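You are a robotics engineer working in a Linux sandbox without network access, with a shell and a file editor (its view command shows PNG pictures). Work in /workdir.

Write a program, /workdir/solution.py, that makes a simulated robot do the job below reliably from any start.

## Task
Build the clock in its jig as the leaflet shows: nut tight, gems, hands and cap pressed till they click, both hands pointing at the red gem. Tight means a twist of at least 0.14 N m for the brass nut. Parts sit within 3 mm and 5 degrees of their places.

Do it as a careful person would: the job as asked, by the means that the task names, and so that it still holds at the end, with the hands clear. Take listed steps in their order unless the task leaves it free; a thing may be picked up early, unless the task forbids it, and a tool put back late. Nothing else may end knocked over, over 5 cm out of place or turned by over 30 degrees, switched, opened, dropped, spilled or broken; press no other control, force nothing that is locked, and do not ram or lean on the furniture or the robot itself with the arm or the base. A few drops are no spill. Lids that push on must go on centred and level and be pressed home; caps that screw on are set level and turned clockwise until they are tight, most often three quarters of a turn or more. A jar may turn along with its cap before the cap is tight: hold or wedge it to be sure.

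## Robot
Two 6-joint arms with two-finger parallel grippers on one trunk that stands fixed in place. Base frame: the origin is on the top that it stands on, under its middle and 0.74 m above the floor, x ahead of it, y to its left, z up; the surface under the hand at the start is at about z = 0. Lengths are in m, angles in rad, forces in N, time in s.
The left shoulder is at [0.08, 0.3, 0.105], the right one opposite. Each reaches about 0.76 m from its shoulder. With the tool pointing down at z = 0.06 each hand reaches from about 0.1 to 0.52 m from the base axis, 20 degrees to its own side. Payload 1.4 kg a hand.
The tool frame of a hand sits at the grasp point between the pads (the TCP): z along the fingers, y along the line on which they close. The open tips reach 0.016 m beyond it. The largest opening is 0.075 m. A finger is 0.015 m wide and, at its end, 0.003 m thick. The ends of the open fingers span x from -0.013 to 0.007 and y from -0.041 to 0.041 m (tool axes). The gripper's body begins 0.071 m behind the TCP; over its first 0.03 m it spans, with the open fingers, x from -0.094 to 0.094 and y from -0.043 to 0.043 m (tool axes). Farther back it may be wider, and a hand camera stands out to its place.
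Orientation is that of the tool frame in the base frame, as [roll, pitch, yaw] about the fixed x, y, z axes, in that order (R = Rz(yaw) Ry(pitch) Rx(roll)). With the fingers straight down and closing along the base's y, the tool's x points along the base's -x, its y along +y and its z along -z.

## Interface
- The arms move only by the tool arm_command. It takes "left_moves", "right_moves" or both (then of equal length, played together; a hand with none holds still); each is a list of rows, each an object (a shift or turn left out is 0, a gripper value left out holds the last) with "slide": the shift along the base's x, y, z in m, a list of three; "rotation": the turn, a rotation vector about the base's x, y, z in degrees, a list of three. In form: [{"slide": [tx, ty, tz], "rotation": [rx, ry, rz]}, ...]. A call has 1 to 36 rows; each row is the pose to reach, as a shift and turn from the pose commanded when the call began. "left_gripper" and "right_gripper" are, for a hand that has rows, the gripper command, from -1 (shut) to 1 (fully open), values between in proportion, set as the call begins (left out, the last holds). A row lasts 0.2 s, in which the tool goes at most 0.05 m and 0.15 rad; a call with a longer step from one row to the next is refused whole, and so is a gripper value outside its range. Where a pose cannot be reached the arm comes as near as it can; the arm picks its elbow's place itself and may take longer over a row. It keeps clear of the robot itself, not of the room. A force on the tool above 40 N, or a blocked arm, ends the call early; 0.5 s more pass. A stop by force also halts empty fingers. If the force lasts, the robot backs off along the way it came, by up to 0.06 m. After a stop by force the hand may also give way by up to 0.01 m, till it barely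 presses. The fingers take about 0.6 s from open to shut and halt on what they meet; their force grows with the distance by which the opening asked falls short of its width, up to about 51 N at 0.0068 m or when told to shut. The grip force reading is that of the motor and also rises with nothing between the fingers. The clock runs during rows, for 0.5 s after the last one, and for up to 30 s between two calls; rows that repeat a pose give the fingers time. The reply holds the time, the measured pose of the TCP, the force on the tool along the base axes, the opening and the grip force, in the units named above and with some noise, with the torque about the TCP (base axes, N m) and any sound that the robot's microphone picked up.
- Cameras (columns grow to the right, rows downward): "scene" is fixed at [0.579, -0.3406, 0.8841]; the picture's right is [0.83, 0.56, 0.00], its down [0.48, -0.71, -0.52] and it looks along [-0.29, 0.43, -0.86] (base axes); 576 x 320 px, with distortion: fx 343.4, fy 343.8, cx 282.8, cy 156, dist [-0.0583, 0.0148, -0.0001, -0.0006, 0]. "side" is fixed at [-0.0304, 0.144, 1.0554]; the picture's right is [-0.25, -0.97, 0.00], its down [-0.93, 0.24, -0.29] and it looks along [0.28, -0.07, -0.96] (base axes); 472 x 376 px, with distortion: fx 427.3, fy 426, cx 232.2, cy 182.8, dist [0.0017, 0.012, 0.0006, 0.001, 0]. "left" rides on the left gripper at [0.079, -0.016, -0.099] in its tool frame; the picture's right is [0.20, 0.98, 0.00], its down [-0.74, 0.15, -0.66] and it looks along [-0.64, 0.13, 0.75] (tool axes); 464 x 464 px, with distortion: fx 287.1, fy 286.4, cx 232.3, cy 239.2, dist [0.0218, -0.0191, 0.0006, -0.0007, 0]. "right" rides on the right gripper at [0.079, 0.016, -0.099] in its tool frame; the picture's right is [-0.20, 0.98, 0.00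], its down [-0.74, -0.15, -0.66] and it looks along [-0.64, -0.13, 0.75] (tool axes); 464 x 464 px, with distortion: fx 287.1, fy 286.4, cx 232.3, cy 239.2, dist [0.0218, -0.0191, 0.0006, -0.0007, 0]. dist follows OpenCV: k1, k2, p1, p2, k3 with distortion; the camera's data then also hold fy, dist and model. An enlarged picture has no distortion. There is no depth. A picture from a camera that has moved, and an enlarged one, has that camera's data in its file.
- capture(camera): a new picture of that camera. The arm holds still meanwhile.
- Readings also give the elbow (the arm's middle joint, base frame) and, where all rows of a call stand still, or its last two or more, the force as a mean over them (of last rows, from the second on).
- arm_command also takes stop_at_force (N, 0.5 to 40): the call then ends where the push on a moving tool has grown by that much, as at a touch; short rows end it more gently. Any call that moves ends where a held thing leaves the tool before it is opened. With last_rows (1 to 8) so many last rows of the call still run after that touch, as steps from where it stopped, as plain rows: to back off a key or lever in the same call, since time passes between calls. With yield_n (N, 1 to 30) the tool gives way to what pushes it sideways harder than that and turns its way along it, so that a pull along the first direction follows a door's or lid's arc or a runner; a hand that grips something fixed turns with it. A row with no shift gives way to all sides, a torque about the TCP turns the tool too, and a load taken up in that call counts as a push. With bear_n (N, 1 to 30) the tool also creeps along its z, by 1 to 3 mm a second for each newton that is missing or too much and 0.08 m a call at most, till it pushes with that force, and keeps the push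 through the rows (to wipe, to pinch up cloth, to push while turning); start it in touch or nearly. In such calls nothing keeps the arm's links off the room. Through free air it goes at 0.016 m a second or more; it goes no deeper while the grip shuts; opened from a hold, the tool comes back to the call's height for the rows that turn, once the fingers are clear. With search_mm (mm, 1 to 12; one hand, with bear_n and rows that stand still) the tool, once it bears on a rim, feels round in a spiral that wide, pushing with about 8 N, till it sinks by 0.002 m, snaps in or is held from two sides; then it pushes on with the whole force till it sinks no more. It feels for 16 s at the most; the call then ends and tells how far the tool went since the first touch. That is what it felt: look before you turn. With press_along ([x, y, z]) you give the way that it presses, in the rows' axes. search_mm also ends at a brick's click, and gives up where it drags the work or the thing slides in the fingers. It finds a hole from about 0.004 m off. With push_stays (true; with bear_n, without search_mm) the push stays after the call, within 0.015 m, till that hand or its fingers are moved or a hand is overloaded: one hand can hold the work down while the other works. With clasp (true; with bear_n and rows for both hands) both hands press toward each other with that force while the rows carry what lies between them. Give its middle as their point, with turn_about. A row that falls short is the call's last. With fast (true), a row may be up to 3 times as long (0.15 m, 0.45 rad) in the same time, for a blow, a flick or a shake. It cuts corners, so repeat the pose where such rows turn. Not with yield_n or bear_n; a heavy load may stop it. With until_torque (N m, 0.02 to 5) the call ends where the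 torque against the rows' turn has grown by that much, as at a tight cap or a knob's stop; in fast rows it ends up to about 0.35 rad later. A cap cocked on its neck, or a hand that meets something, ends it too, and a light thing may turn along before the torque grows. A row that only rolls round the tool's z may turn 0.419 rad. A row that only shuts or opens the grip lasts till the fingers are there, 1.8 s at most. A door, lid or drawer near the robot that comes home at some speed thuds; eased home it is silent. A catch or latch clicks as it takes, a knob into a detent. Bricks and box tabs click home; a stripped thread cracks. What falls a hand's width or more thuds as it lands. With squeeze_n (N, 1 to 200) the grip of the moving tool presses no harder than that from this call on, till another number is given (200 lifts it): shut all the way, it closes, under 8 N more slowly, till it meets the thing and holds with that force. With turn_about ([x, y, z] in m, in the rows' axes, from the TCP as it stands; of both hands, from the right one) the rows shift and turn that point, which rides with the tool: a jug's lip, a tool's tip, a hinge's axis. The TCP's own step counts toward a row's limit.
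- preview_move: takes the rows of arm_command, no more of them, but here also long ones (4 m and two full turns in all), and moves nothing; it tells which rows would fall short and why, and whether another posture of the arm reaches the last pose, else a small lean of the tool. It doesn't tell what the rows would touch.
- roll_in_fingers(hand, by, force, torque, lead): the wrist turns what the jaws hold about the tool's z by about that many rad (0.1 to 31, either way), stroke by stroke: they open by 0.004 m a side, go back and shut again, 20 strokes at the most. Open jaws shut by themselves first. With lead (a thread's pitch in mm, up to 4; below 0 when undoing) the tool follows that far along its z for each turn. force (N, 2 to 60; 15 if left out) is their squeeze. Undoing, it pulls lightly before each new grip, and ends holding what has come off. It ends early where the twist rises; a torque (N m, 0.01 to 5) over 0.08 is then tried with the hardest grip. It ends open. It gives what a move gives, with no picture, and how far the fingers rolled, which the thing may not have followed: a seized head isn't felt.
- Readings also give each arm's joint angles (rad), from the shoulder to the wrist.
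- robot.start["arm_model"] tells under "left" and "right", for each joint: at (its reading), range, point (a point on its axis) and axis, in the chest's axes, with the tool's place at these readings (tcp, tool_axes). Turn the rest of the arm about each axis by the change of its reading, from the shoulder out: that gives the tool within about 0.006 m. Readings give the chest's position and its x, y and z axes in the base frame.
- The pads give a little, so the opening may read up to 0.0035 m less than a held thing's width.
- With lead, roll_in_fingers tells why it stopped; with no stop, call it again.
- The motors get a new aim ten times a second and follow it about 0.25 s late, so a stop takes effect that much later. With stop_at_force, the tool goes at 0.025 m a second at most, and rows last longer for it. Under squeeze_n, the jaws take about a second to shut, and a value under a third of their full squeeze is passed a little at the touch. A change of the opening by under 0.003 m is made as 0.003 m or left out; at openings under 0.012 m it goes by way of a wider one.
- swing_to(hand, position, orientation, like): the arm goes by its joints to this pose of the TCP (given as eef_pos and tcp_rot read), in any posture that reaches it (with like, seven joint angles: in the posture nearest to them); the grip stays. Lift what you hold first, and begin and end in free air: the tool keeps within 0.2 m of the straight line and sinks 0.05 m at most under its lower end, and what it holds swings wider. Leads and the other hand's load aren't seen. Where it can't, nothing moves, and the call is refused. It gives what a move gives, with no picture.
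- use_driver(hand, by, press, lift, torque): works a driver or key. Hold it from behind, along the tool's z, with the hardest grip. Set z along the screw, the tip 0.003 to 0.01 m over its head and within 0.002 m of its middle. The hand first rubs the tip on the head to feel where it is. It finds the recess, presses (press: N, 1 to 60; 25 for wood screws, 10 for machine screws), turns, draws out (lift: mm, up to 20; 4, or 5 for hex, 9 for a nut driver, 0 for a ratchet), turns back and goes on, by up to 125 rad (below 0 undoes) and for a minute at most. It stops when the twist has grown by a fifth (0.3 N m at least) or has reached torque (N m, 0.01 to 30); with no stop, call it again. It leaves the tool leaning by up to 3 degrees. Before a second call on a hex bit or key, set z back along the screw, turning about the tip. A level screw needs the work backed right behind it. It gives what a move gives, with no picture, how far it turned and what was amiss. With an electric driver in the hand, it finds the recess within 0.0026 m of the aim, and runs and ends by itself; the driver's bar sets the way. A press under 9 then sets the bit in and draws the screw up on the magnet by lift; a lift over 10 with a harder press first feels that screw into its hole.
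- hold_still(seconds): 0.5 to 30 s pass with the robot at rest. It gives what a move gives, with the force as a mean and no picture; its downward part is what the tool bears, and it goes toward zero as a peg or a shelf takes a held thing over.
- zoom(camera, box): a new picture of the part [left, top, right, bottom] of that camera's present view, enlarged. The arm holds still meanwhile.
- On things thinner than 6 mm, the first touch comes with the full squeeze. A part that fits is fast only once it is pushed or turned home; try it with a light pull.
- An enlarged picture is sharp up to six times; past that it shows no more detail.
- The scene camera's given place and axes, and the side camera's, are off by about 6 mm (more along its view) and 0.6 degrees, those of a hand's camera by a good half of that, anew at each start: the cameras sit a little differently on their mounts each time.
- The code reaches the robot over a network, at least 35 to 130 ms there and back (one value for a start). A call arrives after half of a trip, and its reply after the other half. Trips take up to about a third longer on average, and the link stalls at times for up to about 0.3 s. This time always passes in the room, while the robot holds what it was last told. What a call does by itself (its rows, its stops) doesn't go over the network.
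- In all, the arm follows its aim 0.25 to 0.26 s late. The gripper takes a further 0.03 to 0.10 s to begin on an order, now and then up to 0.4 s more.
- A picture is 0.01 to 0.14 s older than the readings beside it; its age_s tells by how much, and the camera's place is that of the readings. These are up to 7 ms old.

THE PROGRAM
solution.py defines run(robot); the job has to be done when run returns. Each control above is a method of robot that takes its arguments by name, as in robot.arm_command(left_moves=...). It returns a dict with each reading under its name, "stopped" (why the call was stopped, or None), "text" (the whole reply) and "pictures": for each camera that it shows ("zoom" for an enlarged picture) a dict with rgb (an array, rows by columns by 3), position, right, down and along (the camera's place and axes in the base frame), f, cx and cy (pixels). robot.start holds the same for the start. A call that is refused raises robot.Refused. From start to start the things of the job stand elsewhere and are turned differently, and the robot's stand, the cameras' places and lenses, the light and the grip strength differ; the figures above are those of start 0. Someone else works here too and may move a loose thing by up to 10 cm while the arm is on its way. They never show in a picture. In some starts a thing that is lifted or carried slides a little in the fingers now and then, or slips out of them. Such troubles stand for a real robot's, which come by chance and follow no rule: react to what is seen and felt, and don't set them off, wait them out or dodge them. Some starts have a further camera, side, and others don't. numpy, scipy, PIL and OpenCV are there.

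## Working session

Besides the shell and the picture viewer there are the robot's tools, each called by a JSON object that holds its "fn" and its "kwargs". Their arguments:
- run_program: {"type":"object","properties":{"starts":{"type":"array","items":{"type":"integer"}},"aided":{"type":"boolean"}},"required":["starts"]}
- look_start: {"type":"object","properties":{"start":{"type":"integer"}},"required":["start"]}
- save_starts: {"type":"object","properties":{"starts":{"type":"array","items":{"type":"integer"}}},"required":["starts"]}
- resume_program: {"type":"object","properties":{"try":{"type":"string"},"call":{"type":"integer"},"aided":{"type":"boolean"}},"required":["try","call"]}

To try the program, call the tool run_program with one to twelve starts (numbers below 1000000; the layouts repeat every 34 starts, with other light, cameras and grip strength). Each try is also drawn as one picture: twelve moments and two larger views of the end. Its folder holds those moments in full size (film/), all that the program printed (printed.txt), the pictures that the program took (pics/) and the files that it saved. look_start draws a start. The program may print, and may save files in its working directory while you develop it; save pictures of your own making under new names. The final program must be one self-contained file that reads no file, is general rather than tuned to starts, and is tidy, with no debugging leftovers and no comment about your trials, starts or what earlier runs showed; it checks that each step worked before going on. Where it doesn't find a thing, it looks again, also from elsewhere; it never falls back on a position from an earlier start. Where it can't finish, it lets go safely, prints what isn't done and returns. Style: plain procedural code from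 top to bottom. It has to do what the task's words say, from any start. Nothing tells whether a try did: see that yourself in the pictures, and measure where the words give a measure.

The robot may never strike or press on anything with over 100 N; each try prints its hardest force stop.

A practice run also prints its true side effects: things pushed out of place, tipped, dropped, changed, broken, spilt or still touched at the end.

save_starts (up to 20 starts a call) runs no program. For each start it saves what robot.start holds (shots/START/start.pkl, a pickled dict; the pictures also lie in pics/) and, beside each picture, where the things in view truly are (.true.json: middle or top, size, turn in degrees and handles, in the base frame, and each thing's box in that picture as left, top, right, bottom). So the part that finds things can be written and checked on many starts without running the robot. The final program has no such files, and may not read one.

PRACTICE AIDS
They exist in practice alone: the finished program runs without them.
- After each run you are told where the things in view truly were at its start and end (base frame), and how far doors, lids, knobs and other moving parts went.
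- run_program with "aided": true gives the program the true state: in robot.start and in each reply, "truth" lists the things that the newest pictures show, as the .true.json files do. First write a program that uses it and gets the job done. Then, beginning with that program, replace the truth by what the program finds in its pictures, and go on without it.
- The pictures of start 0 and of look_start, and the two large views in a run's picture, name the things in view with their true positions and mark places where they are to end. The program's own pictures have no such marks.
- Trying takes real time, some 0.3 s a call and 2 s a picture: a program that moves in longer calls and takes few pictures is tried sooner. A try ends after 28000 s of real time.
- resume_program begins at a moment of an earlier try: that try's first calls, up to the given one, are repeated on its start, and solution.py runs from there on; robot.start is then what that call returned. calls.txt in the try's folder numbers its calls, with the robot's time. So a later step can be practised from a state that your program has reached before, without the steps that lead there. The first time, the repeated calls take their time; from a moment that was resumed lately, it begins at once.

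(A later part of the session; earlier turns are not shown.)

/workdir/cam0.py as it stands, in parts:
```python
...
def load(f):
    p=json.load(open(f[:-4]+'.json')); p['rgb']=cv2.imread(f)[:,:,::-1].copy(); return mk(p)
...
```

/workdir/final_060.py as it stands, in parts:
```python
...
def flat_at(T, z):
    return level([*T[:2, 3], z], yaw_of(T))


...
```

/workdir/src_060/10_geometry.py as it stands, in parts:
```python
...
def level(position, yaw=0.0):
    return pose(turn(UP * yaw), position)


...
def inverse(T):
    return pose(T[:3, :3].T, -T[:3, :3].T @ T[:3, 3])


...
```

View /workdir/v/a.png

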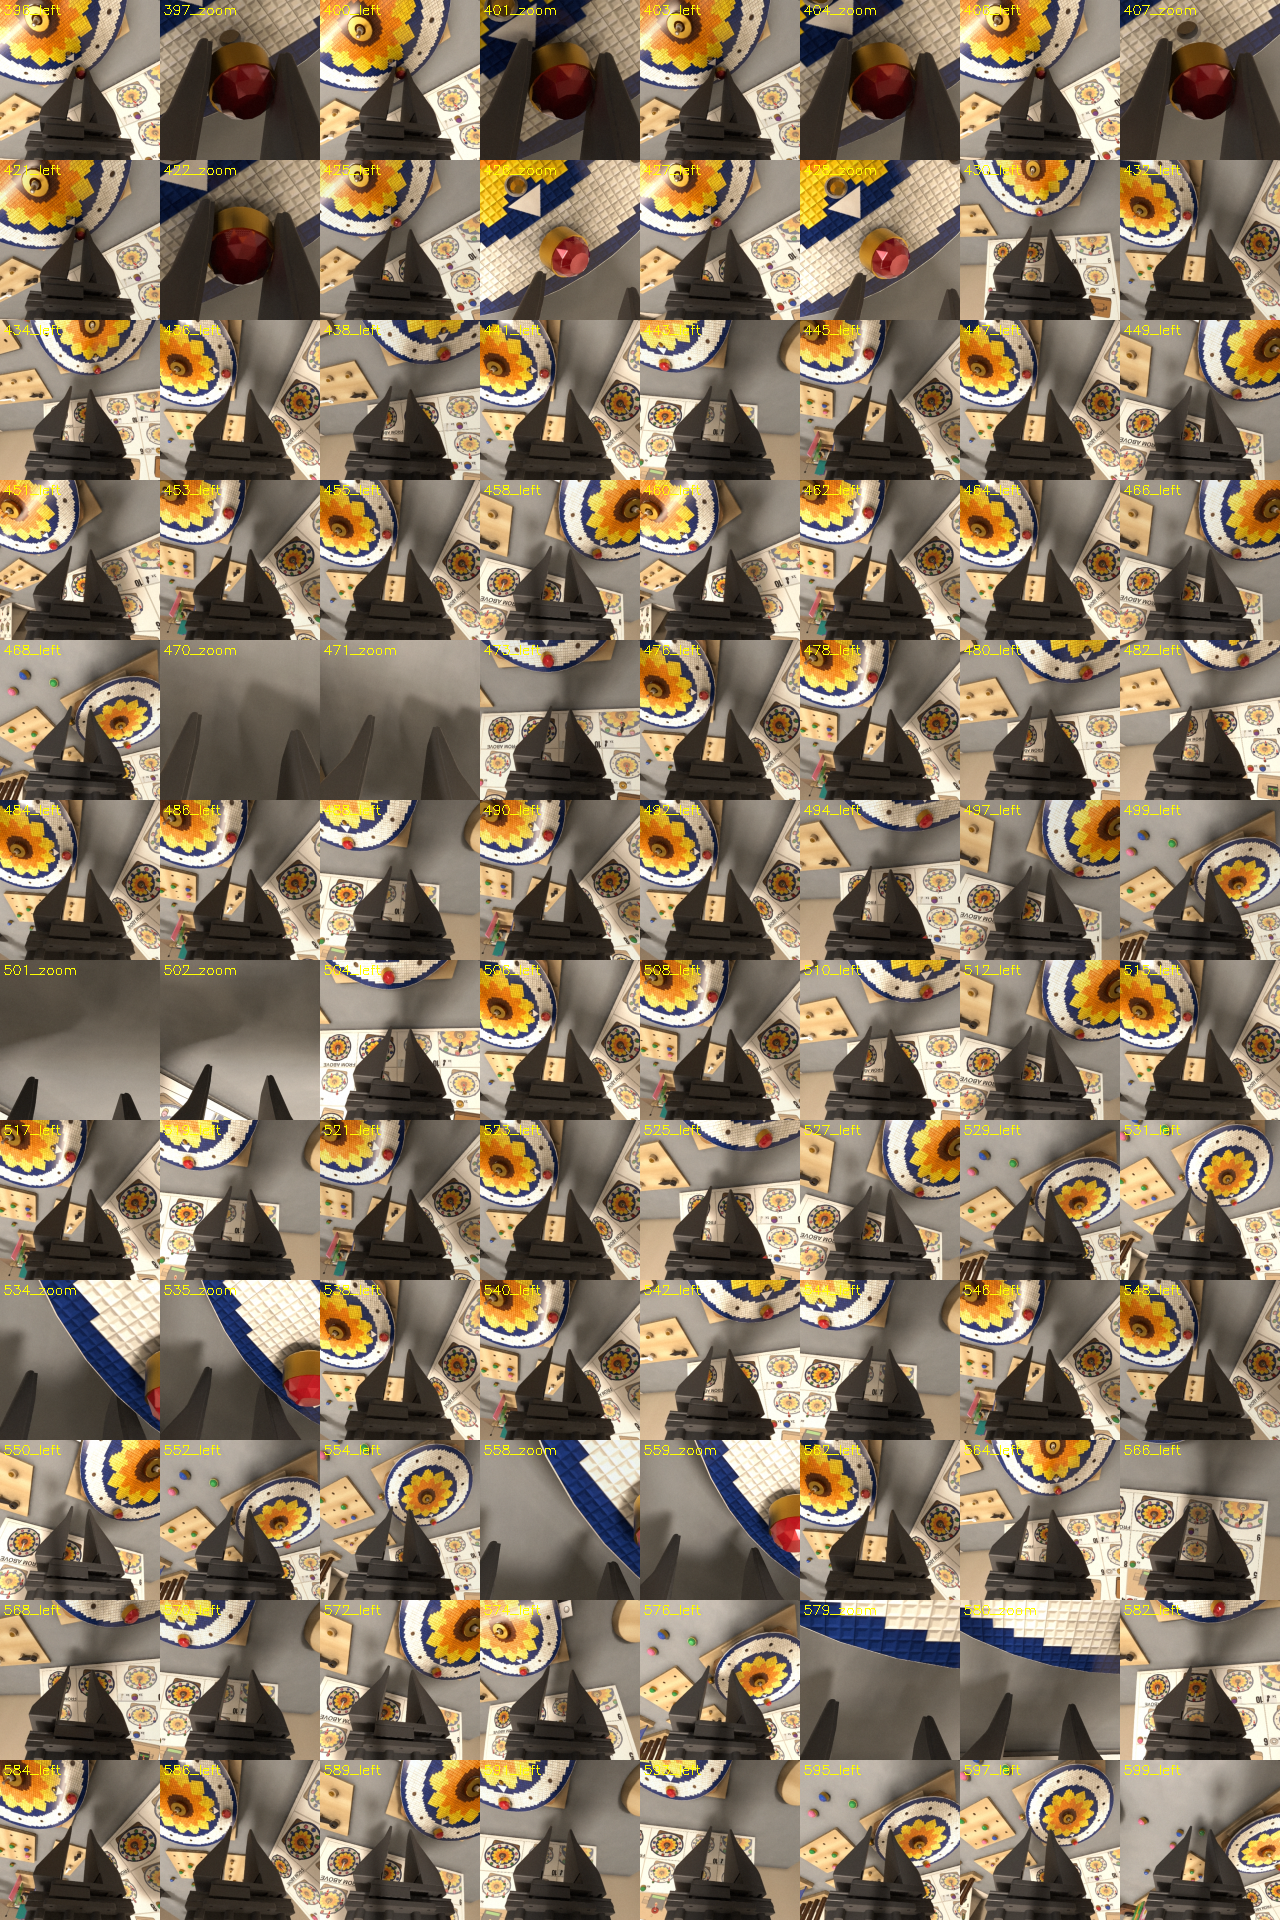

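```bash
cd /workdir && python3 pm.py 060_start201 1181 1260 400 4; python3 - <<'EOF'
import json,glob,numpy as np
for n in ('1199_right','1205_right','1212_right','1222_left','1232_right','1241_left','1250_right'):
    j=json.load(open(f'runs/060_start201/pics/{n}.json')); print(n,{k:np.round(v,3).tolist() for k,v in j.items() if k in('position','along')})
EOF
cat src/60_plan.py
```

```text
9 (1200, 1600, 3)
1199_right {'position': [0.48, 0.067, 0.213], 'along': [0.08, -0.519, -0.851]}
1205_right {'position': [0.481, 0.067, 0.218], 'along': [0.09, -0.509, -0.856]}
1212_right {'position': [0.498, -0.103, 0.144], 'along': [0.025, 0.965, -0.26]}
1222_left {'position': [0.489, -0.03, 0.203], 'along': [0.034, 0.456, -0.889]}
1232_right {'position': [0.479, 0.068, 0.217], 'along': [0.087, -0.51, -0.855]}
1241_left {'position': [0.524, 0.128, 0.13], 'along': [-0.091, -0.98, -0.178]}
1250_right {'position': [0.497, -0.102, 0.145], 'along': [0.028, 0.965, -0.262]}


# ---------------------------------------------------------------- choosing grasps

# Width between the pads, and how high over the part's underside the finger tips end, in mm; the squeeze in N.
GRIPS = {"movement": (8, 19, 200), "rubber washer": (23.3, -2.5, 7), "steel washer": (22, -2.5, 20), "nut": (22, 1, 200),
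         "hour hand": (14, 3, 200), "minute hand": (14, 2.8, 200), "cap": (13, 2.6, 200), **dict.fromkeys(GEMS, (16, 2.3, 200))}
HOVER, NEAR_BODY = 0.022, 0.22
ON_FLOOR = 3  # mm higher than that for a washer that lies flat: the tips then rest on its floor, and must be level to hold it
BLADE_IN_SIGHT = {"left": 5, "right": -5}  # degrees from straight ahead at which the camera sees a blade between the fingers

failed_picks = []


def width_of(kind):
    return GRIPS[kind][0] * MM


def hover(kind):
    """How far over its grasp the fingers are clear of the part."""
    return HOVER + 0.018 * (kind == "movement")


def open_gap(kind, spare=9):
    return width_of(kind) + (spare + 5 * (kind == "movement")) * MM


def grasp(kind, azimuth, lean, higher):
    """A pose of the tool in the part's frame."""
    R = hand_turn(azimuth, lean)
    across, depth = 0.0, 3.5 * MM
    if abs(lean) < 38 * DEG:
        across = np.clip(8 * np.sin(lean), -3, 3) * MM
        depth = (waist(kind)[2] - GRIPS[kind][1] * MM - (6.25 * MM - abs(across)) * abs(np.sin(lean))) / np.cos(lean)
    return pose(R, waist(kind) - R @ [0.25 * MM + across, 0, 0.016 - depth + higher])


def strain(hand, T, rise, margin, care=7):
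    """How awkward it is to hold T and to rise from it; infinite where the joints have less than margin left.

    care: how much it counts that the arm gets unsteady when it is stretched.
    """
    (q, low), (_, high) = joints_for(hand, T), joints_for(hand, shifted(T, rise * UP))
    room = min(low, high)
    stretched, cramped = np.linalg.norm((T[:3, 3] - ARM_BASE[hand])[:2]) - 0.44, 0.2 - np.linalg.norm(from_foot(T))
    return np.inf if room < margin else 2 * max(0.3 - room, 0) + 0.06 * abs(q[5]) + 0.15 * abs(q[4]) + care * max(stretched, 0) + 12 * max(cramped, 0)


def ways_to_pick(thing, room, rough):
    """Yields the grasps that can be reached, the easiest first. Rough ones take a tilted part as if it stood upright."""
    kind, T = thing.kind, thing.T
    if kind not in POINTED:
        T = pose(turn(UP * np.arctan2(T[1, 2], T[0, 2])) @ turn([0, tilt_of(T), 0]), T[:3, 3])
    frame = by_waist(kind, np.eye(3), centre(thing) - 3 * MM * UP) if rough else T
    heights = (0, 1, 2, 4, 5) if rough else (-2.5, 0, 1, 2, ON_FLOOR) if "washer" in kind else (0, 1, 2)
    failed = [pick for pick in failed_picks if np.linalg.norm(pick.T[:3, 3] - centre(thing)) < 0.03]
    ways = []
    for azimuth in (-15, -5, 5, 15, 165, 180, 195) if "hand" in kind else range(0, 360, 15):
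        for lean in range(-180, 180, 5):
            R = frame[:3, :3] @ hand_turn(azimuth * DEG, lean * DEG)
            if R[2, 2] < -np.cos(41 * DEG) and abs(R[2, 1]) < 0.2:
                G = frame @ grasp(kind, azimuth * DEG, lean * DEG, 0)
                for hand in HANDS:
                    cost = strain(hand, G, hover(kind), 0.06) + abs(lean) * DEG + 0.3 * tilt_of(-R) + 3 * abs(R[2, 1])
                    cost += 2 * hidden(room.fine, (G @ mount(hand))[:3, 3] + HOVER * UP, centre(thing)[None])[0]
                    if "hand" in kind:
                        cost += abs(lean) * DEG + 1.5 * abs(np.sin((azimuth + BLADE_IN_SIGHT[hand]) * DEG))
                    if np.linalg.norm((tool(hand) - G)[:3, 3]) < 0.05:
                        cost += 0.4 * np.linalg.norm(difference(tool(hand), G)[:3]) - 0.4
                    cost += sum(0.2 + 0.4 * (np.linalg.norm(difference(pick.T, G)[:3]) < 0.5) for pick in failed if pick.hand == hand)
                    ways += [(cost + max(0.4 * higher, 0.1 * higher) + 0.25 * abs(lean) * (higher == ON_FLOOR) + 0.04 * (15 - spare),
                              hand, azimuth, lean, higher, spare) for higher in heights for spare in (15, 9, 6) if cost < np.inf]
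    for cost, hand, azimuth, lean, higher, spare in sorted(ways):
        G, gap = frame @ grasp(kind, azimuth * DEG, lean * DEG, higher * MM), open_gap(kind, spare + 2 * rough)
        if fits(room, G, gap):
            yield Record(cost=cost, hand=hand, T=G, gap=gap, inside=inverse(G) @ T, lean=lean * DEG, rough=rough, higher=higher,
                         key=(hand, lean, azimuth * (rough or kind in POINTED)))


def way_to_set(hand, kind, inside, step, room, margin):
    """The easiest pose of the tool that puts the held part in one of the step's free seats, or None."""
    if tilt_of(-inside) > 38 * DEG:
        return None
    ways = []
    for seat in step.seats:
        for spin in [0] if kind in POINTED else range(0, 360, 10):
            spun = seat @ level((0, 0, 0), spin * DEG)
            T = step.host.T @ spun @ inverse(inside)
            ways.append(Record(cost=strain(hand, T, step.entry + 0.012, margin, 10 if kind in GEMS else 20), seat=seat, spun=spun, T=T))
    for way in sorted(ways, key=lambda way: way.cost):
        if way.cost < np.inf and fits(room, shifted(way.T, (step.drop + 4 * MM) * UP), open_gap(kind)):
            return way
    return None


def free_spots(thing):
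    """Free places that both arms reach, each with a cost.

    Gems and the cap go between the holes of the tray if they can. So does the steel washer, which hardly shows on the table.
    """
    def ranked(spots, margin):
        spots = spots[height_at(height_map(all_but(thing), margin), spots) < spots[:, 2] + MM]
        left, right = (np.linalg.norm(spots - ARM_BASE[hand], axis=1) for hand in HANDS)
        crowded = height_at(height_map(all_but(thing), 0.024), spots) > spots[:, 2] + MM
        chosen = []
        for spot in spots[np.argsort(np.maximum(left, right - 0.04) + np.maximum(0.18 - spots[:, 0], 0) + 0.04 * crowded)]:
            if len(chosen) < 6 and all(np.linalg.norm(spot - rest) > 0.035 for rest in chosen):
                chosen.append(spot)
        return [(0.05 * ((rank - thing.laid) % len(chosen)), spot) for rank, spot in enumerate(chosen)]

    on_table = ranked([0.29, 0.0, 0] + grid([0.15, 0.3, 0], 0.01), 0.04)
    if thing.kind not in TUMBLING + ("steel washer",) or not all_of("tray"):
        return on_table
    spots = [(x * MM, y * MM, 0) for x in (-20, 20) for y in (-40, 0, 40)] if thing.kind in TUMBLING else grid([0.04, 0.06, 0], 0.01)
    return ranked(placed(the("tray").T, spots + TRAY_TOP * UP), 0.012) + [(cost + 6, spot) for cost, spot in on_table[:2]]


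def way_to_lay(hand, kind, inside, spots, room, margin, fall=0.0):
    """A pose of the tool that lays the held part down in a way in which it rests, as upright as can be and handy for the left arm.

    fall: how far the part may have to drop where the finger tips meet the floor first.
    """
    ways = []
    for lean in np.arange(-45, 46, 1.5) * DEG:
        leaned = hand_turn(0, lean) @ inside[:3, :3]
        tilt = tilt_of(leaned)
        unrest = np.abs(tilt - np.array(SMALL[kind] if kind in TUMBLING else [0, 180]) * DEG).min()
        for cost, spot in spots if unrest < (4 if kind in GEMS else 55 if "washer" in kind else 30) * DEG else ():
            for heading in bearing_of(hand, spot) + np.arange(-105, 106, 15) * DEG:
                R = turn(UP * heading) @ leaned
                ahead = yaw_of(R) if kind in POINTED else np.arctan2(-R[1, 2], -R[0, 2])
                unhandy = abs(wrap(ahead - bearing_of("left", spot))) * (0.6 if kind in POINTED else 0.3 * np.sin(tilt))
                ways.append((cost + 2 * tilt + 4 * unrest + 0.3 * abs(lean) + unhandy, spot, R))
    best = None
    for cost, spot, R in sorted(ways, key=lambda way: way[0]):
        if best and cost > best.cost:
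            break
        T = by_waist(kind, R, spot * [1, 1, 0] + UP * waist_height(kind, R, spot[2], spot)) @ inverse(inside)
        cost += strain(hand, T, HOVER, margin)
        if cost < (best.cost if best else np.inf) and height_at(room.fine, placed(T @ inside, corners_of(kind))).max() < spot[2] + MM:
            if fits(room, shifted(T, (fall + (3 if "washer" in kind else 1) * MM) * UP), open_gap(kind)):
                best = Record(cost=cost, T=T)
    return best


def is_allowed(hand, T):
    """Asks whether the robot would let the hand come down to T, where that is near its body."""
    if T[0, 3] > NEAR_BODY:
        return True
    if np.linalg.norm((tool(partner(hand)) - T)[:3, 3]) < 0.1:
        return False
    T = shifted(T, -3 * MM * unit(from_foot(T)))
    steps = [difference(as_read(hand, at), read_pose[hand]) for at in way_to(hand, shifted(T, HOVER * UP), None, 0.3) + [T]]
    for before, step in zip(steps, steps[1:]):
        if np.linalg.norm((step - before)[:3]) > np.pi:  # a turn of more than half a circle has to go on the same way round
            step[:3] -= 2 * np.pi * unit(step[:3])
    answer = call("preview_move", **{hand + "_moves": as_rows(steps)})["text"]
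    log("preview", hand, T, answer[:200])
    return "would meet" not in answer and "no clear posture" not in answer


def best_pick(thing, step, room, rough):
    """A grasp that takes the part straight to a seat, else one that lays it down handier, else None."""
    picks, best, endings, asked = [], None, {}, {}

    def allowed(pick):
        way = (pick.hand, *pick.T[:3, :3].round(2).flat)
        if way not in asked:
            asked[way] = is_allowed(pick.hand, pick.T)
        return asked[way]

    for pick in ways_to_pick(thing, room, rough):
        if best and pick.cost > best.total:
            break
        picks.append(pick)
        if abs(pick.lean) < 33 * DEG and thing.kind != "gem" and not rough:
            if pick.key not in endings:
                endings[pick.key] = way_to_set(pick.hand, thing.kind, pick.inside, step, room, 0.08)
            pick.total, pick.direct = pick.cost + (endings[pick.key].cost if endings[pick.key] else np.inf), True
            if pick.total < (best.total if best else np.inf) and allowed(pick):
                best = pick
    if best and best.total < 1.6:
        return best
    spots, tried = free_spots(thing), set()
    for pick in picks:
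        if pick.key not in tried and len(tried) < 8 and allowed(pick):
            tried.add(pick.key)
            laying = way_to_lay(pick.hand, thing.kind, pick.inside, spots, room, 0.06)
            total = 1.0 + rough + 2 * ("washer" in thing.kind) + 0.5 * (pick.cost + laying.cost) if laying else np.inf
            if total < (best.total if best else np.inf):
                best = Record(**{**vars(pick), "total": total, "direct": False})
    return best


def plan(thing, step):
    """The best grasp, asking less of it and of the room round the hand where there is none."""
    for margin in (10 * MM, 3 * MM):
        room = room_around(all_but(thing), margin)
        pick = best_pick(thing, step, room, False) or thing.kind in TUMBLING and best_pick(thing, step, room, True)
        if pick:
            return pick
    return None
```

View /workdir/v/a.png

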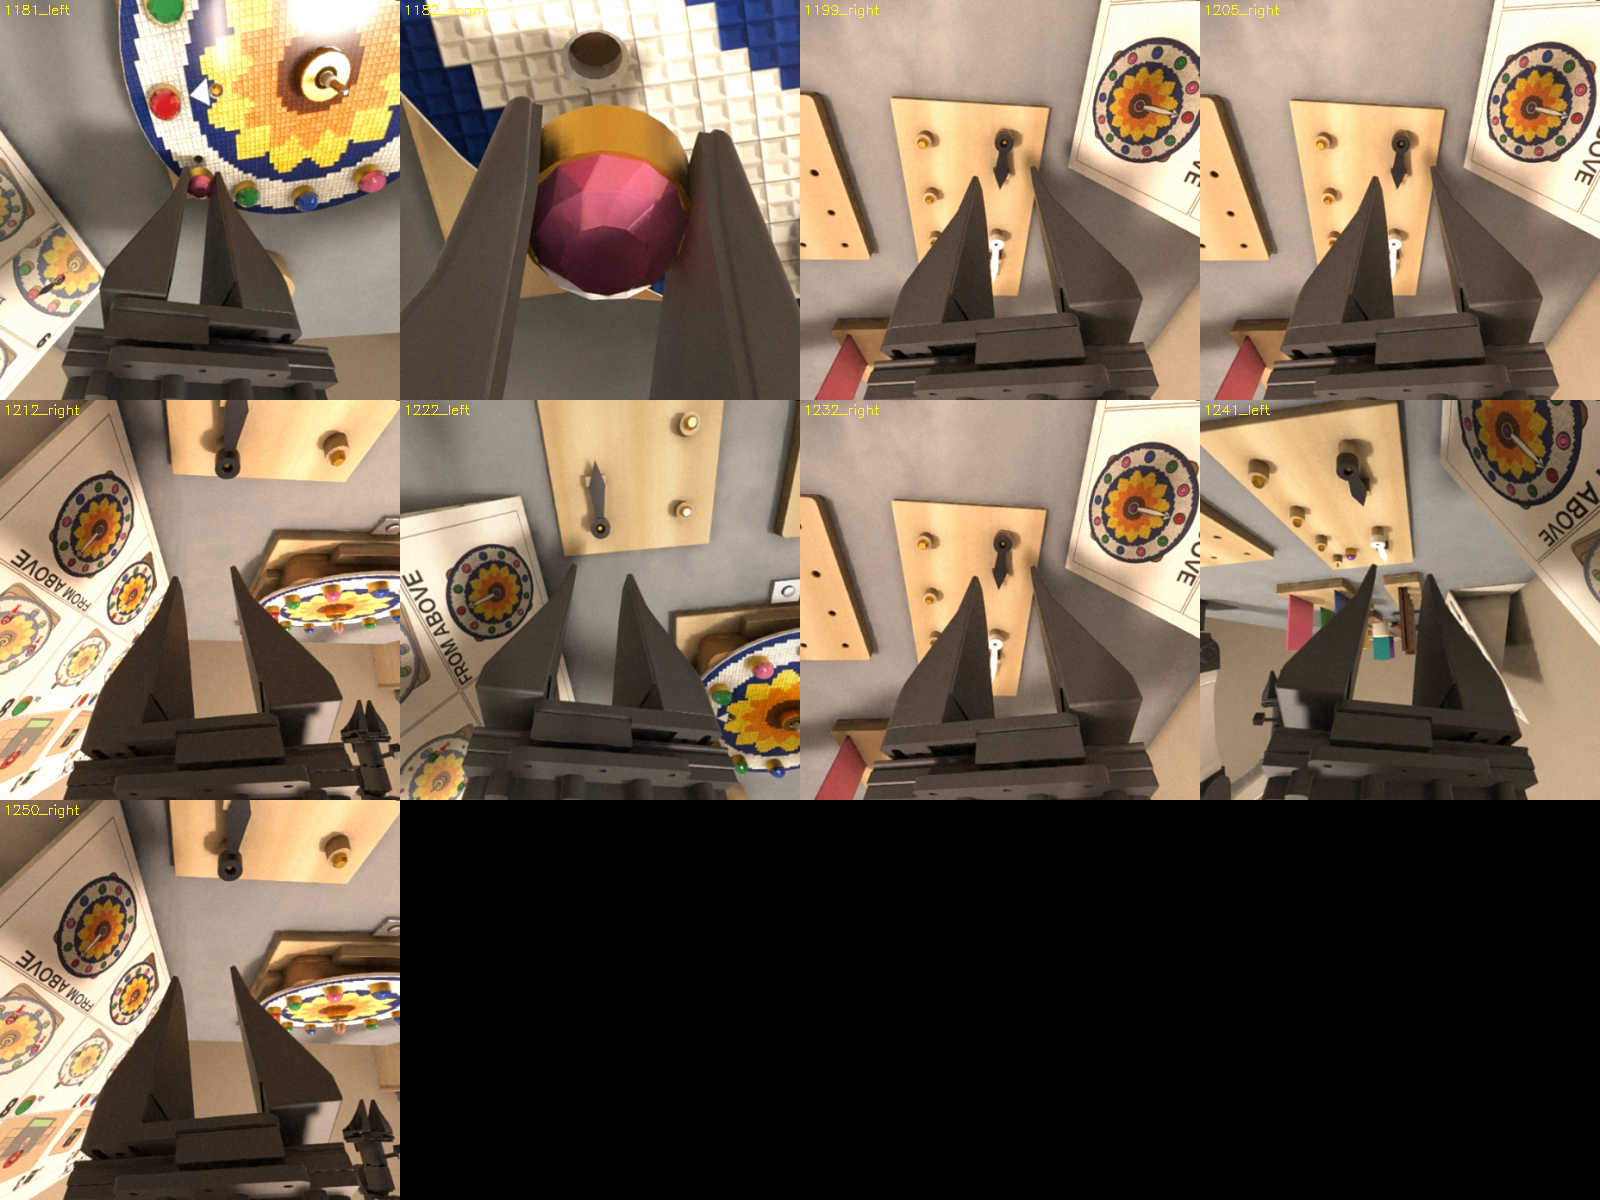

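```bash
cd /workdir && cat src/10_geometry.py; cat > z31.py <<'EOF'
import importlib.util,numpy as np
sp=importlib.util.spec_from_file_location('s','final_060.py'); s=importlib.util.module_from_spec(sp); sp.loader.exec_module(s)
rng=np.random.default_rng(0); P=s.level((.45,-.1,0),1.234); H=s.level((.48,-.02,.02),3.1)
for i in range(1,54):
    ch=s.flat_at(s.level((.45,-.1,0),1.234+rng.normal()*.01),0)@s.inverse(P); P=ch@P; H=ch@H
    if i%10==0 or i>44: print(i,np.linalg.norm(H[:3,0]))
EOF
python3 z31.py
```

```text
"""Builds the sunflower clock of the leaflet with two arms and the cameras on their hands.

It first looks over the table, calibrates the arms on what it sees and notes where everything lies. Then it takes the
leaflet's steps in order. Each part is looked at before it is gripped and again in the fingers, is lined up with its seat
by sight and let in by feel. A step counts as done once the click, the twist or a picture shows it; else it is tried again.
"""
from types import SimpleNamespace as Record

import cv2
import numpy as np
from scipy.optimize import least_squares
from scipy.spatial import ConvexHull
from scipy.spatial.transform import Rotation

MM = 0.001
DEG = np.pi / 180
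UP = np.array([0.0, 0.0, 1.0])
HANDS = ("left", "right")


class Missing(Exception):
    """A part is nowhere to be seen."""


class Trouble(Exception):
    """A step did not work."""


# ---------------------------------------------------------------- poses (4 x 4 matrices)

def unit(v):
    return v / np.maximum(np.linalg.norm(v, axis=-1, keepdims=True), 1e-12)


def wrap(angle):
    return (angle + np.pi) % (2 * np.pi) - np.pi


def pose(rotation=None, position=(0, 0, 0)):
    T = np.eye(4)
    if rotation is not None:
        T[:3, :3] = rotation
    T[:3, 3] = position
    return T


def turn(vector):
    return cv2.Rodrigues(np.asarray(vector, float))[0]


def turn_of(rotation):
    return Rotation.from_matrix(rotation).as_rotvec()


def turn_onto(a, b):
    """The smallest rotation that takes direction a to direction b."""
    axis = np.cross(a, b)
    return turn(unit(axis) * np.arctan2(np.linalg.norm(axis), np.dot(a, b)))


def level(position, yaw=0.0):
    return pose(turn(UP * yaw), position)


def yaw_of(T):
    return np.arctan2(T[1, 0], T[0, 0])


def tilt_of(T):
    return np.arccos(np.clip(T[2, 2], -1, 1))


def inverse(T):
    return pose(T[:3, :3].T, -T[:3, :3].T @ T[:3, 3])


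def placed(T, points):
    return np.asarray(points, float) @ T[:3, :3].T + T[:3, 3]


def shifted(T, shift):
    return pose(T[:3, :3], T[:3, 3] + shift)


def nudged(T, x):
    """T turned about its own origin by x[:3] and shifted by x[3:], in the outer axes."""
    return pose(turn(x[:3]) @ T[:3, :3], T[:3, 3] + x[3:6])


def difference(A, B):
    """The turn and shift that take B to A."""
    return np.r_[turn_of(A[:3, :3] @ B[:3, :3].T), A[:3, 3] - B[:3, 3]]


def circle(radius, z=0.0, count=24):
    a = np.arange(count) * 2 * np.pi / count
    return np.c_[radius * np.cos(a), radius * np.sin(a), np.full(count, z)]


10 0.9999999999998684
20 0.9999999998652407
30 0.9999998620066421
40 0.9998587050692407
45 0.9954887411030694
46 0.9909984304165208
47 0.9820802517555658
48 0.9644908797343343
49 0.9302782039701417
50 0.8655485199690883
51 0.7496187958161782
52 0.5632079510507899
53 0.3198497071611618
```

```bash
cd /workdir && cat src/45_small.py; grep -n "def view_of" -A32 src/30_vision.py
```

```text
# ---------------------------------------------------------------- finding the small parts

GEMS = ("red gem", "blue gem", "green gem", "pink gem", "gem")  # the last is one whose colour does not show
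TUMBLING = GEMS + ("cap",)
POINTED = ("movement", "hour hand", "minute hand")
# The tilts in degrees at which the parts may rest.
SMALL = {**dict.fromkeys(POINTED + ("rubber washer", "steel washer", "nut"), [0]), **dict.fromkeys(GEMS, [0, 31, 90, 118, 134, 180]),
         "cap": [0, 90, 125, 180]}
# The colours by which parts are first spotted, with the least and most square mm of it and the kinds that it may be.
SEEDS = {"label": (150, 1000, ["movement"]), "rubber": (200, 700, ["rubber washer"]), "steel": (100, 500, ["steel washer"]),
         "black": (150, 900, ["hour hand"]), "pale": (150, 900, ["minute hand"]), "purple": (12, 200, ["cap"]),
         **{kind.split()[0]: (12, 300, [kind]) for kind in GEMS[:4]}, "brass": (50, 700, ["nut", "cap", "gem"])}

false_sightings = []
fallen = set()


def waist(kind):
    """The middle of the band by which the part is gripped, in its own frame."""
    return UP * {"movement": 25, "rubber washer": 2, "steel washer": 1}.get(kind, 4) * MM


def centre(thing):
    return placed(thing.T, waist(thing.kind))


def floor_map():
    return height_map([thing for thing in things if thing.kind not in SMALL])


def waist_height(kind, rotation, floor, point):
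    """How high the waist of the part is when it rests on the floor near the point."""
    in_hole = kind in GEMS and rotation[2, 2] > 0.97 and floor > BOARD_TOP + MM and any(
        np.linalg.norm((placed(tray.T, np.array(TRAY_HOLES) * MM) - point)[:, :2], axis=1).min() < 0.015 for tray in all_of("tray"))
    return floor + rotation[2] @ waist(kind) - (0 if in_hole else np.min(corners_of(kind) @ rotation[2]))


def by_waist(kind, rotation, point):
    return pose(rotation, point - rotation @ waist(kind))


def floors_behind(view, kind, point, floors):
    """The heights of the floors on which the part may rest if it lies on the line of sight to the point."""
    def under(point, reach=5 * MM):
        return height_at(floors, point + grid([reach, reach, 0], 5 * MM))

    if kind not in TUMBLING:
        return [np.median(under(point)) if kind == "movement" else under(point).max()]
    if kind == "cap" and abs(height_at(floors, on_plane(view, project(view, point), POST_TOP + 5 * MM)[0]) - POST_TOP) < MM:
        return [POST_TOP]
    met = [floor for floor in np.unique(under(point, 0.03))
           if abs(floor + 7 * MM - point[2]) < 0.026 and floor in under(on_plane(view, project(view, point), floor + 7 * MM))]
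    return met or [np.median(under(point))]


def ways_to_rest(view, kind, point, floors, like=None):
    """The poses in which the part may lie on the line of sight to the point; for a clock hand, turned about like that pose."""
    on_its_rim = [90] if kind in fallen & {"nut", "rubber washer"} else []
    turns = [turn(UP * yaw * DEG) @ turn([0, tilt * DEG, 0]) for tilt in SMALL[kind] + on_its_rim
             for yaw in range(0, 360, 8 if kind in POINTED else 20 if tilt % 180 else 360)]
    if like is not None and "hand" in kind:
        turns = [R for R in turns if abs(wrap(yaw_of(R) - yaw_of(like))) < 20 * DEG]
    return [by_waist(kind, R, on_plane(view, project(view, point), waist_height(kind, R, floor, point))[0])
            for floor in floors_behind(view, kind, point, floors) for R in turns]


def overlay(view, kind, starts, reach):
    """Slides a drawing of each start over the picture. For each: the share of it that its colours fill, and the pose there."""
    middle, span = placed(starts[0], waist(kind)), np.linalg.norm(corners_of(kind) - waist(kind), axis=1).max()
    size = pixel_size(view, middle)
    grain = max(min(span / 26, 1 * MM), reach / 60)
    zoom = size / grain
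    half, slide = int(1.3 * span / size * zoom) + 4, int(reach / size * zoom) + 1
    offsets = np.arange(-half - slide, half + slide + 1) / zoom
    pixels = (project(view, middle) + np.stack(np.meshgrid(offsets, offsets), -1)).astype(np.float32)
    rgb = cv2.remap(cv2.GaussianBlur(view.rgb, (0, 0), 0.4 / min(zoom, 1)), pixels, None, cv2.INTER_LINEAR, borderMode=cv2.BORDER_REPLICATE)
    counts = cv2.remap(open_pixels(view), pixels, None, cv2.INTER_NEAREST)
    colours = sorted({piece.colour for piece in SHAPES[kind]} - {None})
    if counts.any():
        rgb[counts == 0] = np.median(rgb[counts > 0], axis=0)
    window = 2 * [int(0.022 / grain)]
    likes = [likeness(rgb, colour, window) for colour in colours]
    glare = np.clip(rgb.min(-1) - 2, -1, 0)
    if kind in TUMBLING:
        glare = 1.5 * likeness(rgb, "pale", window) * np.clip(4 * rgb.mean(-1) - 4.4, 0, 1) - 1
    votes = [np.clip(4 * (like - min(np.percentile(like * counts, 72 if reach and kind in TUMBLING else 50), 0.5)) - 1, glare, 1) * counts for like in likes]
    results = []
    for T in starts:
        drawing, anchor = np.zeros((2 * half + 1, 2 * half + 1), np.uint8), placed(T, waist(kind))
        from_above = (view.eye - anchor) @ T[:3, 2] > 0
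        for piece in SHAPES[kind] if from_above else [piece for piece in SHAPES[kind][::-1] if piece.planes is not None]:
            corners = ((project(view, placed(T, piece.points)) - project(view, anchor)) * zoom * 0.97 + half) * 16
            cv2.fillConvexPoly(drawing, cv2.convexHull(corners.astype(np.int32)), (colours + [None]).index(piece.colour) + 1, cv2.LINE_8, 4)
        total = 0
        for i, vote in enumerate(votes):
            region = (drawing == i + 1).astype(np.float32)
            ring = cv2.dilate(region, np.ones((5, 5), np.uint8)) - region
            total = total + cv2.matchTemplate(vote, region, cv2.TM_CCORR) - cv2.matchTemplate(np.maximum(vote, 0), ring, cv2.TM_CCORR)
        best = np.array(np.unravel_index(total.argmax(), total.shape)[::-1])
        results.append((total.max(), np.sum((drawing > 0) & (drawing <= len(colours))), shifted(T, view.T[:3, :2] @ (best - slide) * size / zoom)))
    area = max(np.mean([area for _, area, _ in results]), 1)
    return sorted(((total / area, T) for total, _, T in results), key=lambda entry: -entry[0])


def trace(view, kind, starts, reach):
    """Slides the outline of a clock hand over the picture's sharp edges, turning it a little. Gives what overlay gives."""
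    turned = [T @ level((0, 0, 0), a * DEG) for T in starts for a in (-2.7, 0, 2.7)]
    return match(view, SHAPES[kind], turned, grid([reach, reach, 0], 0.8 * MM), 0.8 * MM, 100, contrast)


def grounded(view, found, floors):
    """The found pose, slid along the line of sight onto the likeliest floor."""
    point, R = centre(found), found.T[:3, :3]
    doubt = 2 * MM + 10 * pixel_size(view, point)
    options = []
    for floor in np.unique(height_at(floors, point + grid([0.024, 0.024, 0], 3 * MM))):
        moved = on_plane(view, project(view, point), waist_height(found.kind, R, floor, point))[0]
        over = np.any(height_at(floors, moved + grid([3 * MM, 3 * MM, 0], 3 * MM)) == floor)
        options.append((((moved[2] - point[2]) / doubt) ** 2 + 12 * (not over) - min(floor, 0.05) / (6 * MM), moved))
    return by_waist(found.kind, R, min(options, key=lambda option: option[0])[1])


def fit_small(view, kind, T, slack, reach, axes=np.eye(3), expected=None, size_doubt=0.01, plain=False):
    """Fits the part about its waist; plain: to edges of any colour. The score tells how well its colours fill its outline."""
    offset = pose(None, waist(kind))
    shape = [Record(colour=None if plain else piece.colour, points=piece.points - waist(kind),
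                    planes=None if piece.planes is None else piece.planes @ offset) for piece in SHAPES[kind]]
    found = fit([view], shape, T @ offset, slack, reach, axes, 200, None if expected is None else expected @ offset, size_doubt)
    found.T, found.kind = found.T @ inverse(offset), kind
    found.score = overlay(view, kind, [found.T], 0)[0][0]
    return found


def kind_by_dome(view, T):
    """The kind of the gem at T by the colour of its dome, or "gem" where that is in doubt."""
    dome = np.concatenate([circle(r * MM, z * MM) for r, z in ((7.1, 9.6), (6.2, 11.4), (4.6, 13), (2, 13.4))])
    points = placed(T, dome[~blocked(placed(inverse(T), view.eye), dome, SHAPES["gem"], -0.05 * MM)])
    points = points[in_sight(view, points)]
    rgb = sample(view, project(view, points)[None]) if len(points) else np.ones((1, 1, 3))
    rgb = rgb[likeness(rgb, "jewel") > 0.6]
    if len(rgb) < max(5, 0.3 * len(points)):
        return "gem"
    red, green, blue = np.median(rgb / rgb.max(1, keepdims=True), axis=0)
    if red < max(green, blue):
        return "green gem" if green > blue else "blue gem"
    paleness, doubt = 2 * blue - green - 0.54, 0.11 * np.sin(min(tilt_of(T), np.pi / 2))
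    if paleness > doubt or any(thing.fixed for thing in all_of("red gem")):
        return "pink gem"
    return "red gem" if paleness < -doubt else "gem"


def both_ways_round(view, T, floor):
    """The two poses of the movement on the floor in which its label shows as it does at T."""
    label = SHAPES["movement"][1].points.mean(0)
    seen = on_plane(view, project(view, placed(T, label)), floor + label[2])[0]
    return [level(seen, yaw_of(T) + half) @ pose(None, -label) for half in (0, np.pi)]


def locate(view, kind, starts, reach, floors):
    """The best fit of a resting part that lies within reach of one of these poses, or None. sunk: how far under its floor it seems."""
    sharp = pixel_size(view, starts[0][:3, 3]) < 0.35 * MM
    shiny = sharp and kind in TUMBLING
    ranked = trace(view, kind, starts, reach) if sharp and "hand" in kind else overlay(view, kind, starts, reach)
    if ranked[0][0] < (-0.5 if shiny else 0.12):
        return None
    tilt = 4 * DEG if sharp and kind not in POINTED else 0.5 * DEG
    tries = [(T, tilt, 0.0) for _, T in ranked[:3 if sharp else 1]]
    if kind == "movement":
        tries += [(T, tilt, 0.0) for T in both_ways_round(view, ranked[0][1], starts[0][2, 3])]
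    if shiny:
        ranked = overlay(view, kind, ways_to_rest(view, kind, placed(ranked[0][1], waist(kind)), floors), 6 * MM)
        by_tilt_and_floor = {(round(tilt_of(T), 2), round(placed(inverse(view.T) @ T, waist(kind))[2], 3)): T
                             for score, T in ranked[::-1] if score > ranked[0][0] - 0.5}
        tries = [(T, 0.4 * DEG, 0.0) for T in [ranked[1][1], *by_tilt_and_floor.values()]] + [(ranked[0][1], 6 * DEG, 0.15)]
    fits = [(fit_small(view, kind, T, [free, free, 10 * DEG] + [4 * MM if sharp else 1 * MM] * 3, (2.2 if kind in POINTED else 1.5) * MM,
                       size_doubt=0.005, plain=shiny), handicap) for T, free, handicap in tries]
    found = max(fits, key=lambda entry: entry[0].quality + 0.6 * entry[0].score - entry[1])[0]
    resting = grounded(view, found, floors)
    slack = [0.4 * DEG if shiny else 0.3 * tilt] * 2 + [10 * DEG, 8 * MM, 8 * MM, (2.5 if sharp else 1) * MM]
    found = fit_small(view, kind, found.T if sharp else resting, slack, 1.2 * MM, expected=resting, size_doubt=0.01 if sharp else 0.025, plain=shiny)
    found.sunk = (resting - found.T)[2] @ [*waist(kind), 1]
    if shiny and abs(found.sunk) > 5 * MM:
        found.T, found.sunk, found.quality = resting, 0.0, found.quality - 0.15
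    if kind in GEMS:
        found.kind = kind_by_dome(view, found.T)
    if shiny:
        least, fill = 0.68 if centre(found)[2] > BASE_TOP and found.kind not in GEMS[:4] else 0.5, 0.0
    else:
        least, fill = 0.25 if kind in GEMS[:4] + ("cap",) else 0.55 if "hand" in kind and not sharp else 0.45, 0.15
    return found if found.quality > least and found.score > fill and share_in_sight(view, SHAPES[kind], found.T) > (0.5 if sharp else 0.7) else None


def examine(view, thing, reach, floors):
    """The part that a close view shows within reach of the thing, or None. Gems and the cap may have been taken for each other."""
    kinds = [thing.kind] if thing.kind not in TUMBLING else ["gem"] if all_of("cap") and thing.kind != "cap" else ["gem", "cap"]
    fits = [locate(view, kind, ways_to_rest(view, kind, centre(thing), floors, thing.T), reach, floors) for kind in kinds]
    return max((found for found in fits if found and found.quality > 0.4), key=lambda found: found.quality + 0.5 * found.score, default=None)


def noted_near(view, point, radius):
    """The parts that are noted close to the line of sight to the point. Of the movement in its jig only the shaft counts."""
    ray = unit(point - view.eye)
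    return [thing for thing in things if thing.kind in SMALL and any(
        np.linalg.norm(np.cross(placed(thing.T, piece.points.mean(0)) - view.eye, ray)) < radius
        for piece in SHAPES[thing.kind][2 if thing.fixed and thing.kind == "movement" else 0:])]


def find_small(views, on_clock=()):
    """Notes the parts that the views show, going by the clearest sightings first. Only the given kinds are sought on the clock."""
    def wanted(kinds):
        return [kind for kind in kinds if kind in GEMS or not all_of(kind)]

    floors = floor_map()
    seeds = [(colour == "brass", pixel_size(view, seed) / unit(view.eye - seed)[2], view, kinds, seed) for view in views
             for colour, (least, most, kinds) in SEEDS.items() if wanted(kinds)
             for seed in patches(view, colour, 0.016, least, most) if pixel_size(view, seed) < 1.15 * MM]
    for only_brass, _, view, kinds, seed in sorted(seeds, key=lambda entry: entry[:2]):
        highest = 0.05 if set(kinds) & set(on_clock) else 0.02
        by_leaflet = only_brass and seed[0] > the("base").T[0, 3] + 0.16
        if by_leaflet or height_at(floors, seed) > highest or noted_near(view, seed, 11 * MM) and kinds != ["movement"]:
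            continue
        fits = [locate(view, kind, ways_to_rest(view, kind, seed, floors), 0.036 if kind in POINTED else 0.007, floors) for kind in wanted(kinds)]
        found = max(filter(None, fits), key=lambda found: found.quality + found.score, default=None)
        if found and found.kind == "movement":
            for shaft_taken_for_a_part in noted_near(view, centre(found), 12 * MM):
                forget(shaft_taken_for_a_part)
        if not found or found.T[2, 3] > highest + 0.015 or noted_near(view, centre(found), 9 * MM):
            continue
        mistaken = sum(np.linalg.norm(centre(found) - place) < 0.012 for place in false_sightings) > 1
        if not mistaken and (found.quality > 0.38 or found.T[2, 3] < 0.035):
            note("gem" if only_brass and found.kind == "cap" else found.kind, shifted(found.T, found.sunk * UP))
31:def view_of(hand, picture):
32-    view = Record(camera=hand, raw=picture["rgb"].astype(np.float32), q=motor_angles(hand, read_pose[hand]),
33-                  K=np.array([[picture["f"], 0, picture["cx"]], [0, picture.get("fy", picture["f"]), picture["cy"]], [0, 0, 1]]),
34-                  dist=np.array(picture.get("dist", np.zeros(5)), float), gripper=gripper_shape(reading[hand + "_finger_gap"]))
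35-    return refreshed(view)
36-
37-
38-def refreshed(view):
39-    """Applies what is known by now of the arm, the camera's mount and its colour cast."""
40-    view.rgb = view.raw / table_colour.get(view.camera, np.float32(130))
41-    view.tool = pose_at(view.camera, view.q)
42-    view.T = view.tool @ mount(view.camera)
43-    view.eye = view.T[:3, 3]
44-    return view
45-
46-
47-def project(view, points):
48-    local = (np.asarray(points, float) - view.eye) @ view.T[:3, :3]
49-    flat = local[..., :2] / np.maximum(local[..., 2:], 1e-3)
50-    x, y = flat[..., 0], flat[..., 1]
51-    k1, k2, p1, p2 = view.dist[:4]
52-    r2 = np.minimum(x * x + y * y, 2.0)
53-    grow = 1 + k1 * r2 + k2 * r2 * r2
54-    bent = np.stack([x * grow + 2 * p1 * x * y + p2 * (r2 + 2 * x * x), y * grow + 2 * p2 * x * y + p1 * (r2 + 2 * y * y)], -1)
55-    return bent * view.K.diagonal()[:2] + view.K[:2, 2]
56-
57-
58-def on_plane(view, pixels, z):
59-    flat = cv2.undistortPoints(np.asarray(pixels, float).reshape(-1, 1, 2), view.K, view.dist).reshape(-1, 2)
60-    rays = np.c_[flat, np.ones(len(flat))] @ view.T[:3, :3].T
61-    return view.eye + rays * ((z - view.eye[2]) / np.minimum(rays[:, 2:], -1e-3))
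62-
63-
```

```bash
cd /workdir && cat raw.py | head -30; sed -n 1,30p src/30_vision.py; grep -n "def learn_colour_cast" -A14 src/*.py | cut -d- -f3-; cat runs/060_start201/pics/426_zoom.json | tr -d ' \n' | cut -c1-500
```

```text
# views of stripped runs, rebuilt from the pictures' camera data: from raw import *
from vis import *
import os
def pic(run,f):
    d=json.load(open(f[:-4]+'.json')); d['rgb']=cv2.imread(f)[:,:,::-1].copy(); return d
def files(run): return sorted((int(os.path.basename(f).split('_')[0]),f) for f in glob.glob(f'/workdir/runs/{run}/pics/*.png') if not os.path.basename(f).startswith('000'))
def start_of(run):
    if os.path.exists(f'/workdir/runs/{run}/rec.pkl'): return pickle.load(open(f'/workdir/runs/{run}/rec.pkl','rb'))
    return pickle.load(open(f'/workdir/shots/{run.split("start")[1]}/start.pkl','rb'))
def reset(run):
    things.clear(); fixes.clear(); table_colour.clear(); false_sightings.clear(); fallen.clear()
    for h in HANDS: arm_error[h][:]=0; mount_error[h][:]=0; trim[h]=0
    begin(start_of(run))
def raw_view(run,n,gap=0.075,hand=None):
    f=dict(files(run))[n]; p=pic(run,f); h=hand or os.path.basename(f)[:-4].split('_')[1]
    C=camera_pose(p)
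    if 'zoom' in f:
        assert hand
    read_pose[h]=C@inverse(mount_given[h]); reading[h+'_finger_gap']=gap
    return view_of(h,p)
def sweep(run):
    reset(run); fs=files(run); views=[]
    for part in (fs[:3],fs[3:7]):
        own=[raw_view(run,n) for n,_ in part]; views+=own
        learn_colour_cast(own); find_fingers([refreshed(v) for v in own])
    return [refreshed(v) for v in views]


# ---------------------------------------------------------------- pictures

# Hue and its spread in degrees; saturation where it starts, is full, and ends; brightness from and to (the table's is 1).
COLOURS = {
    "red": (358, 18, 0.30, 0.60, 2, 0.15, 9), "pink": (345, 25, 0.12, 0.32, 0.8, 0.25, 9),
    "blue": (228, 32, 0.12, 0.42, 2, 0.12, 9), "green": (120, 52, 0.15, 0.42, 2, 0.1, 9),
    "purple": (295, 40, 0.12, 0.38, 2, 0.12, 9), "jewel": (230, 146, 0.12, 0.40, 2, 0.12, 9), "label": (108, 16, 0.30, 0.55, 2, 0.35, 9),
    "rubber": (5, 11, 0.45, 0.70, 2, 0.3, 9), "brass": (40, 14, 0.22, 0.82, 2, 0.15, 9),
    "steel": (0, 999, -1, 0, 0.27, 0.3, 9), "black": (0, 999, -1, 0, 0.4, 0, 0.55), "white": (0, 999, -1, 0, 0.22, 0.85, 9),
    "pine": (35, 10, 0.18, 0.32, 0.55, 0.4, 9), "oak": (29, 8, 0.40, 0.56, 0.78, 0.25, 9),
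    "navy": (228, 25, 0.15, 0.40, 2, 0.1, 1.3), "yellow": (56, 14, 0.22, 0.50, 2, 0.4, 9),
    "orange": (29, 13, 0.30, 0.58, 2, 0.6, 9), "brown": (20, 13, 0.30, 0.55, 2, 0.1, 1.0),
}

mount_given = {}
mount_error = {hand: np.zeros(6) for hand in HANDS}
table_colour = {}


def camera_pose(picture):
    axes = np.array([picture["right"], picture["down"], picture["along"]], float).T
    return pose(Rotation.from_matrix(axes).as_matrix(), picture["position"])


def mount(hand):
    return nudged(np.eye(4), mount_error[hand]) @ mount_given[hand]


src/40_survey.py:16:def learn_colour_cast(views):
    """Takes the grey of the table as white."""
    pixels = np.concatenate([view.raw[:len(view.raw) // 3:3, ::3].reshape(-1, 3) for view in views])
    pixels = pixels[pixels.max(1) > np.percentile(pixels.max(1), 30)] + 1
    grey = np.median(pixels[np.ptp(pixels, axis=1) < 0.25 * pixels.max(1)], axis=0)
    for _ in range(2):
        grey = np.median(pixels[np.ptp(np.log(pixels / grey), axis=1) < 0.1], axis=0)
    table_colour[views[0].camera] = grey.astype(np.float32)


def patches(view, colour, z, least, most, sureness=0.6):
    """The middles of the patches of this colour that show between least and most square mm if they lie at height z."""
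    mask = (likeness(view.rgb, colour, (25, 25)) > sureness) * open_pixels(view)
    _, _, stats, middles = cv2.connectedComponentsWithStats(mask)
    keep = np.nonzero(stats[1:, 4] > 3)[0] + 1
{"position":[0.3315,0.2138,0.1904],"right":[0.505,0.8482,0.1599],"down":[0.5844,-0.4724,0.6597],"along":[0.6351,-0.2398,-0.7343],"f":1332.6,"cx":298.1,"cy":548.4,"age_s":0.024}
```

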